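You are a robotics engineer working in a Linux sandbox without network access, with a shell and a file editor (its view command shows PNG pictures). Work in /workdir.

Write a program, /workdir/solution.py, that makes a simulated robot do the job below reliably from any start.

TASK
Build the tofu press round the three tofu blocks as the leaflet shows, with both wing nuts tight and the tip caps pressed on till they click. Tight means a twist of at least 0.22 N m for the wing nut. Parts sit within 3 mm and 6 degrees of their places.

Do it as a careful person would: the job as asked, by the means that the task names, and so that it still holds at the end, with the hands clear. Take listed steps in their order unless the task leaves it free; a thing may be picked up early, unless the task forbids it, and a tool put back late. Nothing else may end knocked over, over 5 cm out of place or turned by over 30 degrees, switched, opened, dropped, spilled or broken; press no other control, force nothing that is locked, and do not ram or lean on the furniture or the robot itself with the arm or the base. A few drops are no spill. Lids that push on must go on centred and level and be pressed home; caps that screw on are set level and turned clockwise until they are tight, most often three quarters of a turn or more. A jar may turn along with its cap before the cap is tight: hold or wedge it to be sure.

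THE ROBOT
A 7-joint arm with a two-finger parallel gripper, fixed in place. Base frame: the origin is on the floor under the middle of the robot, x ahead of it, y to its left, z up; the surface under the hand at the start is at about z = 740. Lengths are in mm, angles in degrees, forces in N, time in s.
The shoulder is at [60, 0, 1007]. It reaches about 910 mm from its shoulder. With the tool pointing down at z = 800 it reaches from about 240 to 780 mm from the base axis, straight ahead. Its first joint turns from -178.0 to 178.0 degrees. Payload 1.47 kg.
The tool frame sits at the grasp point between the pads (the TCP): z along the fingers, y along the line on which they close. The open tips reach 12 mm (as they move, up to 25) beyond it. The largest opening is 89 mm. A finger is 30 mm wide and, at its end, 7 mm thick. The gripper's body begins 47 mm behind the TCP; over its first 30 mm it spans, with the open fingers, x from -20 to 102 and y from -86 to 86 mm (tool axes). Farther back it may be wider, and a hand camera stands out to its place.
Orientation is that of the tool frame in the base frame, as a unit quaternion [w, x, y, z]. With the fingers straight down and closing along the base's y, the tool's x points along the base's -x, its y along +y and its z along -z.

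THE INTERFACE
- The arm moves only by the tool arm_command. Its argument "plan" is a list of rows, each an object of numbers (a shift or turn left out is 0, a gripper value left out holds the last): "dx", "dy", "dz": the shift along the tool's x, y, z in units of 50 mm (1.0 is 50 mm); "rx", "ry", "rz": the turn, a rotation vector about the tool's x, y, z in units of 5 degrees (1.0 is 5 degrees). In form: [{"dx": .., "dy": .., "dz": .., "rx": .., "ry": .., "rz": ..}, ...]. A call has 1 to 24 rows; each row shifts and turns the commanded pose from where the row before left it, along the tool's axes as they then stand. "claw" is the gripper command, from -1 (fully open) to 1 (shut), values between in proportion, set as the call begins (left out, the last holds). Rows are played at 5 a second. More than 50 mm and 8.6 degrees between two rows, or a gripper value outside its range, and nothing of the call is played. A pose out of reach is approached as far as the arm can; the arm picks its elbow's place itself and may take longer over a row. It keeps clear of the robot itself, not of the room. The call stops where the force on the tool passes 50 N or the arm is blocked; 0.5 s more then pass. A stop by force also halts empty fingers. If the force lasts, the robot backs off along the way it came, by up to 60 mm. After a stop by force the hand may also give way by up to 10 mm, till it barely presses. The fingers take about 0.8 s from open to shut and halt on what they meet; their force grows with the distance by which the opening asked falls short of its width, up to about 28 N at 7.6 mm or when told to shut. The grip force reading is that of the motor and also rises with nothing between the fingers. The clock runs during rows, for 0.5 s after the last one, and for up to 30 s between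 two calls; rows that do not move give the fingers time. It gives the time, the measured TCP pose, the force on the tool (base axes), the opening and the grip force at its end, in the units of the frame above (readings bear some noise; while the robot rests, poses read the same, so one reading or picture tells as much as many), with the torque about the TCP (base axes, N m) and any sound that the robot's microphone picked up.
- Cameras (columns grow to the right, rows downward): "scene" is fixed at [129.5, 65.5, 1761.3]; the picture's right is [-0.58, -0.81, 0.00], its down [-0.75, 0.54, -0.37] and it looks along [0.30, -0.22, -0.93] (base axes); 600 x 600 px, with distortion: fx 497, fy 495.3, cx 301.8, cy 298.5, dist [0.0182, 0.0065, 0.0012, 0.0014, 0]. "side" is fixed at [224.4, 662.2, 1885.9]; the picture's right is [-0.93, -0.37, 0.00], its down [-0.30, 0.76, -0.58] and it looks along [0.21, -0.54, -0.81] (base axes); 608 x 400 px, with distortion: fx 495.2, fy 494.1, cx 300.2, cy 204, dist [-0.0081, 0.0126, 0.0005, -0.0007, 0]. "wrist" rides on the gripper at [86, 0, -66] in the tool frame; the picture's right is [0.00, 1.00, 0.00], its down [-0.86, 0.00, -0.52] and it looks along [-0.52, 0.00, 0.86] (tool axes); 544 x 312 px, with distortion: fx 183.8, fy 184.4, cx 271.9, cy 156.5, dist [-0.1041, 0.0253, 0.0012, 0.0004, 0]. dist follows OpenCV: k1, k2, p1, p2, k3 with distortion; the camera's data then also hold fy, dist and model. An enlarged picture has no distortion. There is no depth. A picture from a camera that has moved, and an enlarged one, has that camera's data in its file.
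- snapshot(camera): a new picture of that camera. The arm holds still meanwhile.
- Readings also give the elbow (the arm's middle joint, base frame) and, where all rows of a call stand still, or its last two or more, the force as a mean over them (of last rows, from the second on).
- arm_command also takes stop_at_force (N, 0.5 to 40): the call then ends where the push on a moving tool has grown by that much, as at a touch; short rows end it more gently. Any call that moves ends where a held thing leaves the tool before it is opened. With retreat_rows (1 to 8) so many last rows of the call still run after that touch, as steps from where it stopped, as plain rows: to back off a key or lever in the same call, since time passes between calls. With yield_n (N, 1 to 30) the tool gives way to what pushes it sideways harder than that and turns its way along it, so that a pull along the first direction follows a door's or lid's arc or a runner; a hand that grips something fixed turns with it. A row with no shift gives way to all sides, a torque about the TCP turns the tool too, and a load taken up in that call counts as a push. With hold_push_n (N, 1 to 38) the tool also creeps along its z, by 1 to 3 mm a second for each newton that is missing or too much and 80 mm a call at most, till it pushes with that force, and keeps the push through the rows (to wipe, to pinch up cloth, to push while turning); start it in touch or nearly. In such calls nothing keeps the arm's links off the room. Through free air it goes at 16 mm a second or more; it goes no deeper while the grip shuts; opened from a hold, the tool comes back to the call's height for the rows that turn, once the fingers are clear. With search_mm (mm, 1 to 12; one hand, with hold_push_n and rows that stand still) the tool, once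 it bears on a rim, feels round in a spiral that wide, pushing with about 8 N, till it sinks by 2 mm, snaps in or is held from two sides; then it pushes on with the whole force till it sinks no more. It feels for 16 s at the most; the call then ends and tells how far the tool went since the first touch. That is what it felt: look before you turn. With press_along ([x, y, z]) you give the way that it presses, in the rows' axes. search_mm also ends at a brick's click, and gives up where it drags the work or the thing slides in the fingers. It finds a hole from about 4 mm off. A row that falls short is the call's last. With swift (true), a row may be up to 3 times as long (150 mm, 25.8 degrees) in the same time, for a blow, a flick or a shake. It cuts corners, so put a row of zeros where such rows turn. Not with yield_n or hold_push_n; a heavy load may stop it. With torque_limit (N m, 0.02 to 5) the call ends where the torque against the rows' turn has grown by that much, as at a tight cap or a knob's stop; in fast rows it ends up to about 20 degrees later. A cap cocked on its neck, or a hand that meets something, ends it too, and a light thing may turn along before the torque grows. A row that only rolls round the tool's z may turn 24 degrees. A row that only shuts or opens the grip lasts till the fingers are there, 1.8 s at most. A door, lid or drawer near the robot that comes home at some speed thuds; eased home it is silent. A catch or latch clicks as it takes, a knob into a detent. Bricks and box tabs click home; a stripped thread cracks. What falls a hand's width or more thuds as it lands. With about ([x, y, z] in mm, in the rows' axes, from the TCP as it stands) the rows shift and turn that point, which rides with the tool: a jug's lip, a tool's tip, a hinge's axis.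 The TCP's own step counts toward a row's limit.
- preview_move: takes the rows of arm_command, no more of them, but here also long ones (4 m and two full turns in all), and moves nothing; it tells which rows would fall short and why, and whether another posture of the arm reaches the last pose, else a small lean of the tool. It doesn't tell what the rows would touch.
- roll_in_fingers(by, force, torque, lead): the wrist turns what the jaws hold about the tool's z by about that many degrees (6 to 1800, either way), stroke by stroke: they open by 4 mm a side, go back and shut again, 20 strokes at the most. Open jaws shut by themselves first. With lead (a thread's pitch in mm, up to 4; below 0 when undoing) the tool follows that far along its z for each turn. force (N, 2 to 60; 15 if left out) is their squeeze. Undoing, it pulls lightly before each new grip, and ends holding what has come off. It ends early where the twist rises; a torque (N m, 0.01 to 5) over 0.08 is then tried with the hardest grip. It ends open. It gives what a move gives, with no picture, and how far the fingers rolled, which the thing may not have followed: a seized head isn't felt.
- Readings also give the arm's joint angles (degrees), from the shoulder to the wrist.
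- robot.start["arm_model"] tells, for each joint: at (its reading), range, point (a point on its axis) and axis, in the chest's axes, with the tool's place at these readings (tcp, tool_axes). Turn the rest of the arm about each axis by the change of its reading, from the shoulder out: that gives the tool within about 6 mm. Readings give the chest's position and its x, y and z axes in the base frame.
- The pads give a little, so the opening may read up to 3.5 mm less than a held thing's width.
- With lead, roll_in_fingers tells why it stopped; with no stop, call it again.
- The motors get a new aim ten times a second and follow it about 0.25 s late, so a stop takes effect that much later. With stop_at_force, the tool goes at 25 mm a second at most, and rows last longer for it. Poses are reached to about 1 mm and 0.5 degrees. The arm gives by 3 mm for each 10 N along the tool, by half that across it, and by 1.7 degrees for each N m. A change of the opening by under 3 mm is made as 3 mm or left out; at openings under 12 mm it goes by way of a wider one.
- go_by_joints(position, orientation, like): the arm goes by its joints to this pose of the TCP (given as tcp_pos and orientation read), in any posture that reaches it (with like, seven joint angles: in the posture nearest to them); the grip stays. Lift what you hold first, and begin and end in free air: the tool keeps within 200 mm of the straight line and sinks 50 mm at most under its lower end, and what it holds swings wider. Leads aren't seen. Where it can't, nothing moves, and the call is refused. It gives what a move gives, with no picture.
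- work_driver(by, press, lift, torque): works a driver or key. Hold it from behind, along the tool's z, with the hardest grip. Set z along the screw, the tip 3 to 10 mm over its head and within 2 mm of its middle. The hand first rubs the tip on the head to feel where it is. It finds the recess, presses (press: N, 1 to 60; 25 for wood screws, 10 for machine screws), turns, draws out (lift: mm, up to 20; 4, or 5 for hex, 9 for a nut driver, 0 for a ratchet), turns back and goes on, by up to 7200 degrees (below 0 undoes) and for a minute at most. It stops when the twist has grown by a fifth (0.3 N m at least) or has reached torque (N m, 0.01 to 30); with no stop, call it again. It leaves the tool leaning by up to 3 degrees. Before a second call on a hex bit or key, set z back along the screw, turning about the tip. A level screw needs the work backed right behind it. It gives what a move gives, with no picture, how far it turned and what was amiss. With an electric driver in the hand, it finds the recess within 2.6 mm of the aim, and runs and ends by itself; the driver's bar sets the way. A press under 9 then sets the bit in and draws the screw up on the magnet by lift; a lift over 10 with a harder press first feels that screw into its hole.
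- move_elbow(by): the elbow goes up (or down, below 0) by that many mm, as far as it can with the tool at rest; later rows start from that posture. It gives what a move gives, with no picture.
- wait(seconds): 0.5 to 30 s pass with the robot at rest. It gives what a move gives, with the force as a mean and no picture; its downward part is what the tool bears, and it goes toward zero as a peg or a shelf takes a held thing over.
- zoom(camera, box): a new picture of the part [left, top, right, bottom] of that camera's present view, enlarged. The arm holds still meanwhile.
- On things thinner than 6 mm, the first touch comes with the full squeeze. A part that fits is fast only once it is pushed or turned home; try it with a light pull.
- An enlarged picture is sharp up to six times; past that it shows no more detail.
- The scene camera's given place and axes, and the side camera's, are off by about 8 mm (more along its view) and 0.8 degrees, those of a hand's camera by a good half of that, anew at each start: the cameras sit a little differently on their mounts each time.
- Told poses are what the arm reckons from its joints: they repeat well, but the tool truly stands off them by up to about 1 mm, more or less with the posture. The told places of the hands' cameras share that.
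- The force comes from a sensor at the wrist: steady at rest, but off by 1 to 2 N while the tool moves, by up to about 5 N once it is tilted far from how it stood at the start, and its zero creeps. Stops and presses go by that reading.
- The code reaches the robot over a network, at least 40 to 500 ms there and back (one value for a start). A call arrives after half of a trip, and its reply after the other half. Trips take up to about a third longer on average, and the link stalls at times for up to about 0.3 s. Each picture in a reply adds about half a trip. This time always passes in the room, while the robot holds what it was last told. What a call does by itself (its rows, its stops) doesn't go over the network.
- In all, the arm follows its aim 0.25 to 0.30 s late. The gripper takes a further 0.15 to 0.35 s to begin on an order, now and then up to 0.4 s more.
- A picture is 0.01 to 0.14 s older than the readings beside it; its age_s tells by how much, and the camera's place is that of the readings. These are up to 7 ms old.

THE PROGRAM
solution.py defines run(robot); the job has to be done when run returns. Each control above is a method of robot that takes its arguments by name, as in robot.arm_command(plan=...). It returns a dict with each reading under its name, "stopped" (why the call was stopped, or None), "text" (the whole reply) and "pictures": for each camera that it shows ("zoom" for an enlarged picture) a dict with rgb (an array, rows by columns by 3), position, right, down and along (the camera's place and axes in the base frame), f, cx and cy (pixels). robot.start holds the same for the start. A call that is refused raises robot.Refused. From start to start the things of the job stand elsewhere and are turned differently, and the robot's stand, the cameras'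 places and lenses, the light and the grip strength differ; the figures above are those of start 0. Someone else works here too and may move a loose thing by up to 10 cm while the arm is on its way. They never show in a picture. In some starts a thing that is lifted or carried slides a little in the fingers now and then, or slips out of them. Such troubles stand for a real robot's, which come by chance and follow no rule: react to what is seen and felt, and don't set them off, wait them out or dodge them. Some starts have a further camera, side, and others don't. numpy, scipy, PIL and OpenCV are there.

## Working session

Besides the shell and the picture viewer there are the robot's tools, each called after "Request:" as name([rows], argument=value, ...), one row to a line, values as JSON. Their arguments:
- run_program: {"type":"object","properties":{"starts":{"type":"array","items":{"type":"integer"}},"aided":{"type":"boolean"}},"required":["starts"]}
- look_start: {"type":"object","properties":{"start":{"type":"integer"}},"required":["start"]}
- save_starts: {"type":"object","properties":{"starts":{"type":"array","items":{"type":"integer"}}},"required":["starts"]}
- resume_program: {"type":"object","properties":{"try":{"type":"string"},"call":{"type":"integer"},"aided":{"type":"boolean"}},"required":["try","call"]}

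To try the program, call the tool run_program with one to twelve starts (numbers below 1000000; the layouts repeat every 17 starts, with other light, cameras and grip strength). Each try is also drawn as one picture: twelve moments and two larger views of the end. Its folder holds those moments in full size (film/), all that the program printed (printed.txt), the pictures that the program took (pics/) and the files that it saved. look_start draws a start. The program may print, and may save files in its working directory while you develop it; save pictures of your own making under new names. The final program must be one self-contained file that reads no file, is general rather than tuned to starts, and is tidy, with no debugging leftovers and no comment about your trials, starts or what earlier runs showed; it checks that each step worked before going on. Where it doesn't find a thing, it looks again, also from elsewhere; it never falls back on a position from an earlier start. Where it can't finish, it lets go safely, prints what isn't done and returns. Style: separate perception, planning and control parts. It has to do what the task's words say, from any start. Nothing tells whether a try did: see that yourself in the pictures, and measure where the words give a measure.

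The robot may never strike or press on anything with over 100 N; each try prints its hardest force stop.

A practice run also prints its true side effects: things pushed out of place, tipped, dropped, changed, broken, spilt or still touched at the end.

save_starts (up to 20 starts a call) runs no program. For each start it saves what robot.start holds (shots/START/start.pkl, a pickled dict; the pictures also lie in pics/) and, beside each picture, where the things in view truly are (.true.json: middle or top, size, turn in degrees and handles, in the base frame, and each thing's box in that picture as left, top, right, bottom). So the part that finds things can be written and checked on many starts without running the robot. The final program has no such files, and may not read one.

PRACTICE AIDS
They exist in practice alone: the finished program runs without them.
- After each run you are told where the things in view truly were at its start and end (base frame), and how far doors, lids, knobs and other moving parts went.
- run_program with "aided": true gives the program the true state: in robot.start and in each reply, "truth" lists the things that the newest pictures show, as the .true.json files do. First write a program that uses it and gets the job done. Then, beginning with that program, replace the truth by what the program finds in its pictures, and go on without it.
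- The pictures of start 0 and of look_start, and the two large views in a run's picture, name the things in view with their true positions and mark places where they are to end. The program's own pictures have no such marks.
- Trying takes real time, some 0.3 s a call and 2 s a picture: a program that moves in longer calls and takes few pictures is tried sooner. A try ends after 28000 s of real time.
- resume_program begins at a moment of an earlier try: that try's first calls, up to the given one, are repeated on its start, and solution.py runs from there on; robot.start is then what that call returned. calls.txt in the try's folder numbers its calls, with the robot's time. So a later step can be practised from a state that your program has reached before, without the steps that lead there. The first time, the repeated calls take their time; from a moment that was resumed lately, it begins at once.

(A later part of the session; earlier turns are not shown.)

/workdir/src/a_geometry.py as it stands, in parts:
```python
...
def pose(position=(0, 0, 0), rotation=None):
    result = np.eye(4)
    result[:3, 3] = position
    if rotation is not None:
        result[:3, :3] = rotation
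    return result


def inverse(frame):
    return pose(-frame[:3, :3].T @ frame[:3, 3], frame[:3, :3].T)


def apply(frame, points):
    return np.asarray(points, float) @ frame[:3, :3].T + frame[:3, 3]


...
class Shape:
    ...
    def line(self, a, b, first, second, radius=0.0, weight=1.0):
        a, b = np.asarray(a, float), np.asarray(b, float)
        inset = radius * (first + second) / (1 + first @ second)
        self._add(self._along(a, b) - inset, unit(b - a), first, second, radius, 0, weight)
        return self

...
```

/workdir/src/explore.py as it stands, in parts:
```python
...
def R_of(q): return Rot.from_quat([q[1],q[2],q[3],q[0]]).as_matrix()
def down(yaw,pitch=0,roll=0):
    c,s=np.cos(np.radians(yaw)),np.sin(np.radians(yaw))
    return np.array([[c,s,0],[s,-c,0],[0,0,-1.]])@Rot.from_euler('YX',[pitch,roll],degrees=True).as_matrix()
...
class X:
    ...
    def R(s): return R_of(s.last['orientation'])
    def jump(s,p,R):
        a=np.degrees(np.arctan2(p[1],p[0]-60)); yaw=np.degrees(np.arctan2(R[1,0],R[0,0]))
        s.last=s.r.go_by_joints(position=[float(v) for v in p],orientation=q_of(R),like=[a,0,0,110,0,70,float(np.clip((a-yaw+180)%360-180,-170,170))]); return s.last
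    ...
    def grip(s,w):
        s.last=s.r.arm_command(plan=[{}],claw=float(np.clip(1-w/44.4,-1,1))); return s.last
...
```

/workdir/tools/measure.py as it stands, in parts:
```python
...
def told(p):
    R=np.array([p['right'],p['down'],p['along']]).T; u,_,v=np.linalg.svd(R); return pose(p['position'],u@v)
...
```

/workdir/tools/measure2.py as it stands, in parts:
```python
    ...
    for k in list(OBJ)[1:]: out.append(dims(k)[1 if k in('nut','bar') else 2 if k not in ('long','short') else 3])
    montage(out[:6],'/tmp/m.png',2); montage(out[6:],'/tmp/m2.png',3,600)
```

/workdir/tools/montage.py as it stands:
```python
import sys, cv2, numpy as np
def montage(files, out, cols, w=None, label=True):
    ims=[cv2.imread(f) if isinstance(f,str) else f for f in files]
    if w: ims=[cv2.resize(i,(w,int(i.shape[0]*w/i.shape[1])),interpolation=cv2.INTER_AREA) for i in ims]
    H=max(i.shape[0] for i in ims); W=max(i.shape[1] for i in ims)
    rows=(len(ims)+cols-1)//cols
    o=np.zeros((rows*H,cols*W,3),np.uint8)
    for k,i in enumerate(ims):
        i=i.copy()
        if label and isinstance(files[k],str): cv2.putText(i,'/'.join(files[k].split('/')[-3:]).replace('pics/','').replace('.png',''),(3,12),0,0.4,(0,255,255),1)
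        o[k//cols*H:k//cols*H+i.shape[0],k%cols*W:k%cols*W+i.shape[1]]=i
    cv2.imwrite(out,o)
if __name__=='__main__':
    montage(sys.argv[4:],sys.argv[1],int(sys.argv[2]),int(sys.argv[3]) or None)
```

```bash
cd /workdir
python3 - <<'EOF'
import pickle,glob,numpy as np,sys
sys.path.insert(0,'/workdir/src'); from explore import R_of
D=[];A=[]
for f in glob.glob('/workdir/shots/*/start.pkl'):
    s=pickle.load(open(f,'rb')); p=s['pictures']['wrist']; R=R_of(s['orientation']); D.append(R.T@(p['position']-s['tcp_pos'])); A.append(R.T@np.array([p['right'],p['down'],p['along']]).T)
print(np.mean(D,0),np.std(D,0)); print(np.mean(A,0).round(4),np.std(A,0).round(4))
EOF
cat > solution.py <<'EOF'
import sys; sys.path.insert(0,'/workdir/src')
from explore import *
def run(robot):
    x=X(robot); c=robot.start['pictures']['scene']; out=[]
    z=-np.array(c['down']); al=np.array(c['along']); p=c['position']+al*620+z*60
    def shot():
        robot.wait(seconds=0.5); out.append(dict(pic=robot.zoom(camera='scene',box=[200,210,400,410])['pictures']['zoom'],p=x.p,R=x.R,w=x.last['grip_width']))
    x.jump([400,-100,1100],down(0))
    x.jump(p,np.array([-al,np.cross(z,-al),z]).T); shot()
    for w in (50,16): x.grip(w); shot()
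    x.jump(p,np.array([np.cross(al,z),al,z]).T); shot()
    pickle.dump(out,open('/workdir/data/hand.pkl','wb'))
EOF
cat > tools/hand.py <<'EOF'
from measure import *
out=[]
for k,s in enumerate(pickle.load(open('/workdir/data/hand.pkl','rb'))):
    p=s['pic']; C=told(p); T=pose(s['p'],s['R']); u,v=np.meshgrid(np.arange(-110,130,1/3.),np.arange(-170,40,1/3.))
    L=np.stack([u*(k==3),u*(k<3),v],-1); q=apply(inverse(C)@T,L); px=(q[...,:2]/q[...,2:]*p['f']+[p['cx'],p['cy']]).astype(np.float32)
    a=cv2.remap((255*(p['rgb'][:,:,::-1]/255)**.55).astype(np.uint8),px,None,cv2.INTER_CUBIC)
    b=a.copy()
    for g in range(-100,130,20): cv2.line(b,((g+110)*3,0),((g+110)*3,700),(0,255,0)); cv2.putText(a,str(g),((g+110)*3,12),0,.4,(0,0,255))
    for g in range(-160,40,20): cv2.line(b,(0,(g+170)*3),(720,(g+170)*3),(0,255,0)); cv2.putText(a,str(g),(0,(g+170)*3),0,.4,(0,0,255))
    out.append(cv2.addWeighted(a,.7,b,.3,0))
montage(out,'/tmp/m.png',2)
EOF
```

```text
[ 8.64518766e+01  3.02444280e-02 -6.65777241e+01] [0.41399837 0.59540414 0.14626401]
[[-0.000e+00 -8.560e-01 -5.169e-01]
 [ 1.000e+00  0.000e+00 -1.000e-04]
 [ 1.000e-04 -5.169e-01  8.560e-01]] [[0.0011 0.0005 0.0008]
 [0.     0.001  0.0009]
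 [0.0008 0.0008 0.0005]]
```

Request:
run_program(starts=[0], aided=true)

```text
start 0: the program crashed; ended at 4 s after 2 calls; force stops 0; side effects: none; picture: runs/009_start0/film.png
truly, at the start (base frame, mm): tofu press base middle [543.0, -77.0, 815.0], turned 3.0 degrees; drain plate middle [488.0, -255.0, 755.0], turned -90.0 degrees; tofu block middle [594.0, -314.0, 771.0], turned 104.0 degrees; tofu block middle [750.0, -271.0, 761.0], turned -149.0 degrees; tofu block middle [604.0, -460.0, 761.0], turned -114.0 degrees; long wall middle [513.0, 210.0, 780.0], turned -88.0 degrees; short wall middle [393.0, 206.0, 780.0], turned -88.0 degrees; long wall middle [573.0, 213.0, 780.0], turned -88.0 degrees; short wall middle [453.0, 208.0, 780.0], turned -88.0 degrees; press block middle [422.0, -466.0, 762.0], turned 142.0 degrees; cross bar middle [300.0, 175.0, 760.0], turned 107.0 degrees; nylon washer middle [445.0, -342.0, 754.0], turned 37.0 degrees; nylon washer middle [300.0, -349.0, 754.0], turned 161.0 degrees; wing nut middle [303.0, -449.0, 752.0], turned 85.0 degrees; tip cap middle [326.0, -268.0, 758.0], turned 117.0 degrees; wing nut middle [391.0, -278.0, 760.0], turned 176.0 degrees
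truly, at the end (base frame, mm): tofu press base middle [543.0, -77.0, 815.0], turned 3.0 degrees; drain plate middle [488.0, -255.0, 755.0], turned -90.0 degrees; tofu block middle [594.0, -314.0, 771.0], turned 104.0 degrees; tofu block middle [750.0, -271.0, 761.0], turned -149.0 degrees; tofu block middle [604.0, -460.0, 761.0], turned -114.0 degrees; long wall middle [513.0, 210.0, 780.0], turned -88.0 degrees; short wall middle [393.0, 206.0, 780.0], turned -88.0 degrees; long wall middle [573.0, 213.0, 780.0], turned -88.0 degrees; short wall middle [453.0, 208.0, 780.0], turned -88.0 degrees; press block middle [422.0, -466.0, 762.0], turned 142.0 degrees; cross bar middle [300.0, 175.0, 760.0], turned 107.0 degrees; nylon washer middle [445.0, -342.0, 754.0], turned 37.0 degrees; nylon washer middle [300.0, -349.0, 754.0], turned 161.0 degrees; wing nut middle [303.0, -449.0, 752.0], turned 85.0 degrees; tip cap middle [326.0, -268.0, 758.0], turned 117.0 degrees; wing nut middle [391.0, -278.0, 760.0], turned 176.0 degrees
Traceback (most recent call last):
  File "solution.py", line 9, in run
    x.jump(p,np.array([-al,np.cross(z,-al),z]).T); shot()
    ~~~~~~^^^^^^^^^^^^^^^^^^^^^^^^^^^^^^^^^^^^^^^
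  File "/workdir/src/explore.py", line 18, in jump
    s.last=s.r.go_by_joints(position=[float(v) for v in p],orientation=q_of(R),like=[a,0,0,110,0,70,float(np.clip((a-yaw+180)%360-180,-170,170))]); return s.last
           ~~~~~~~~~~~~~~~~^^^^^^^^^^^^^^^^^^^^^^^^^^^^^^^^^^^^^^^^^^^^^^^^^^^^^^^^^^^^^^^^^^^^^^^^^^^^^^^^^^^^^^^^^^^^^^^^^^^^^^^^^^^^^^^^^^^^^^^
Refused: it found no way there; nothing moved
```

```bash
cd /workdir/tools; python3 hand.py
```

```text
Traceback (most recent call last):
  File "/workdir/tools/hand.py", line 3, in <module>
    for k,s in enumerate(pickle.load(open('/workdir/data/hand.pkl','rb'))):
                                     ~~~~^^^^^^^^^^^^^^^^^^^^^^^^^^^^^^^
FileNotFoundError: [Errno 2] No such file or directory: '/workdir/data/hand.pkl'
```

View /tmp/m.png

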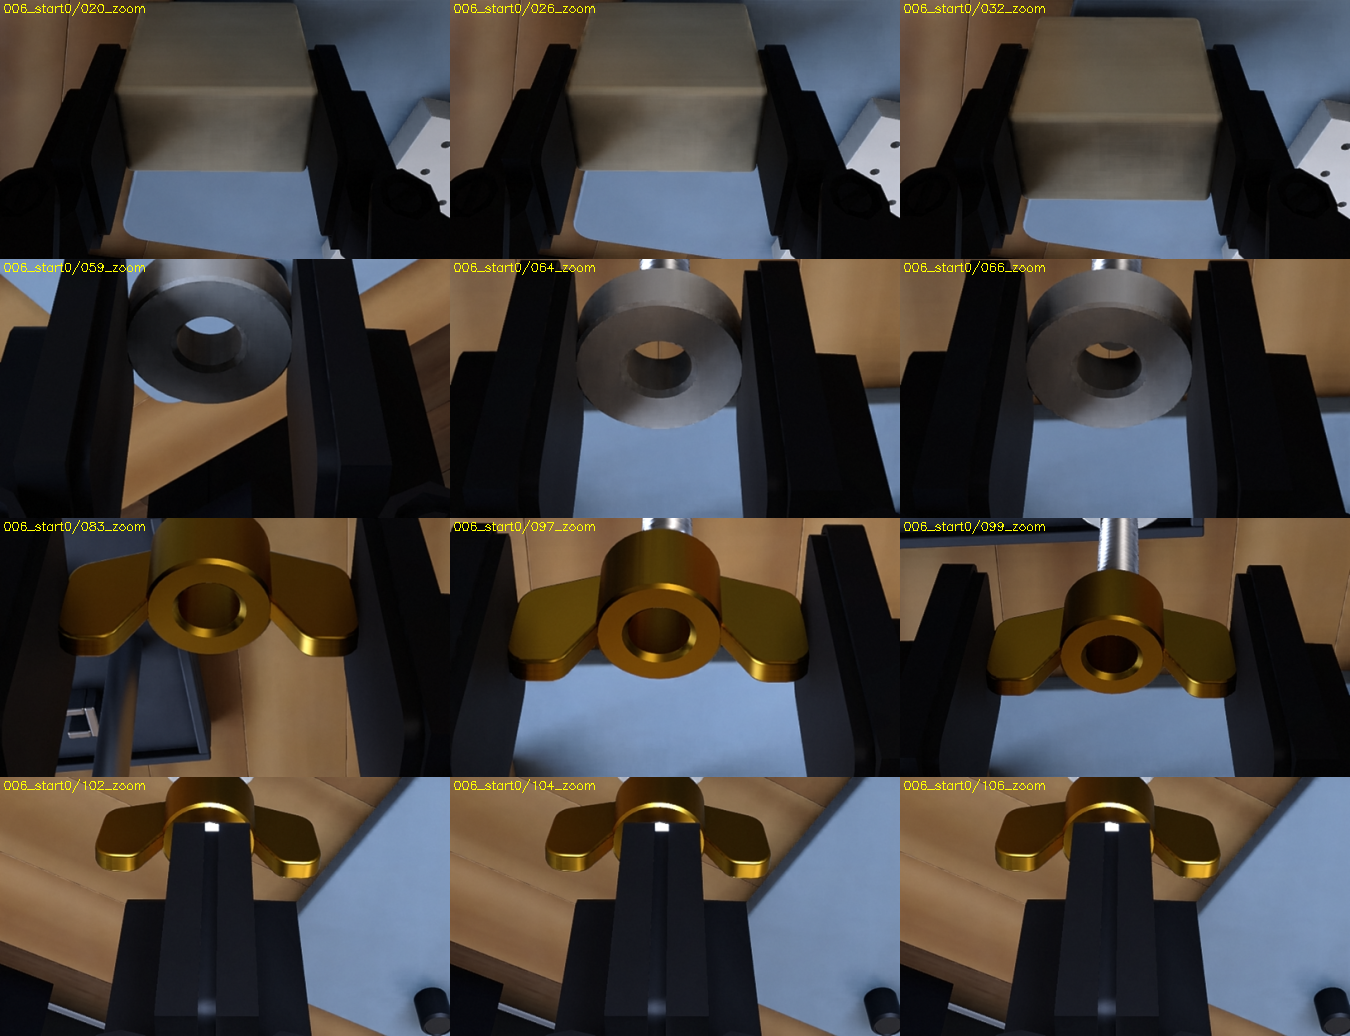

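```bash
cd /workdir; python3 - <<'EOF'
s=open('solution.py').read()
s=s.replace("z=-np.array(c['down']); al=np.array(c['along']); p=c['position']+al*620+z*60","""p=np.array([600,-280,1230.]); al=p-[50,-25,30]-c['position']; al/=np.linalg.norm(al); z=np.cross(al,[0,0,1.]); z/=-np.linalg.norm(z)
    d=p-60*z-c['position']; u,v=[c['f']*float(d@c[k])/float(d@c['along'])+300 for k in ('right','down')]""").replace("[200,210,400,410]","[u-100,max(v-100,0),u+100,v+100]")
open('solution.py','w').write(s)
EOF
rm /tmp/m.png
```

```text
(no output)
```

Request:
run_program(starts=[0], aided=true)

```text
start 0: the program ran to its end; ended at 22 s after 13 calls; force stops 0; side effects: none; picture: runs/010_start0/film.png
truly, at the start (base frame, mm): tofu press base middle [543.0, -77.0, 815.0], turned 3.0 degrees; drain plate middle [488.0, -255.0, 755.0], turned -90.0 degrees; tofu block middle [594.0, -314.0, 771.0], turned 104.0 degrees; tofu block middle [750.0, -271.0, 761.0], turned -149.0 degrees; tofu block middle [604.0, -460.0, 761.0], turned -114.0 degrees; long wall middle [513.0, 210.0, 780.0], turned -88.0 degrees; short wall middle [393.0, 206.0, 780.0], turned -88.0 degrees; long wall middle [573.0, 213.0, 780.0], turned -88.0 degrees; short wall middle [453.0, 208.0, 780.0], turned -88.0 degrees; press block middle [422.0, -466.0, 762.0], turned 142.0 degrees; cross bar middle [300.0, 175.0, 760.0], turned 107.0 degrees; nylon washer middle [445.0, -342.0, 754.0], turned 37.0 degrees; nylon washer middle [300.0, -349.0, 754.0], turned 161.0 degrees; wing nut middle [303.0, -449.0, 752.0], turned 85.0 degrees; tip cap middle [326.0, -268.0, 758.0], turned 117.0 degrees; wing nut middle [391.0, -278.0, 760.0], turned 176.0 degrees
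truly, at the end (base frame, mm): tofu press base middle [543.0, -77.0, 815.0], turned 3.0 degrees; drain plate middle [488.0, -255.0, 755.0], turned -90.0 degrees; tofu block middle [594.0, -314.0, 771.0], turned 104.0 degrees; tofu block middle [750.0, -271.0, 761.0], turned -149.0 degrees; tofu block middle [604.0, -460.0, 761.0], turned -114.0 degrees; long wall middle [513.0, 210.0, 780.0], turned -88.0 degrees; short wall middle [393.0, 206.0, 780.0], turned -88.0 degrees; long wall middle [573.0, 213.0, 780.0], turned -88.0 degrees; short wall middle [453.0, 208.0, 780.0], turned -88.0 degrees; press block middle [422.0, -466.0, 762.0], turned 142.0 degrees; cross bar middle [300.0, 175.0, 760.0], turned 107.0 degrees; nylon washer middle [445.0, -342.0, 754.0], turned 37.0 degrees; nylon washer middle [300.0, -349.0, 754.0], turned 161.0 degrees; wing nut middle [303.0, -449.0, 752.0], turned 85.0 degrees; tip cap middle [326.0, -268.0, 758.0], turned 117.0 degrees; wing nut middle [391.0, -278.0, 760.0], turned 176.0 degrees
```

```bash
cd /workdir/tools; python3 hand.py
```

```text
(no output)
```

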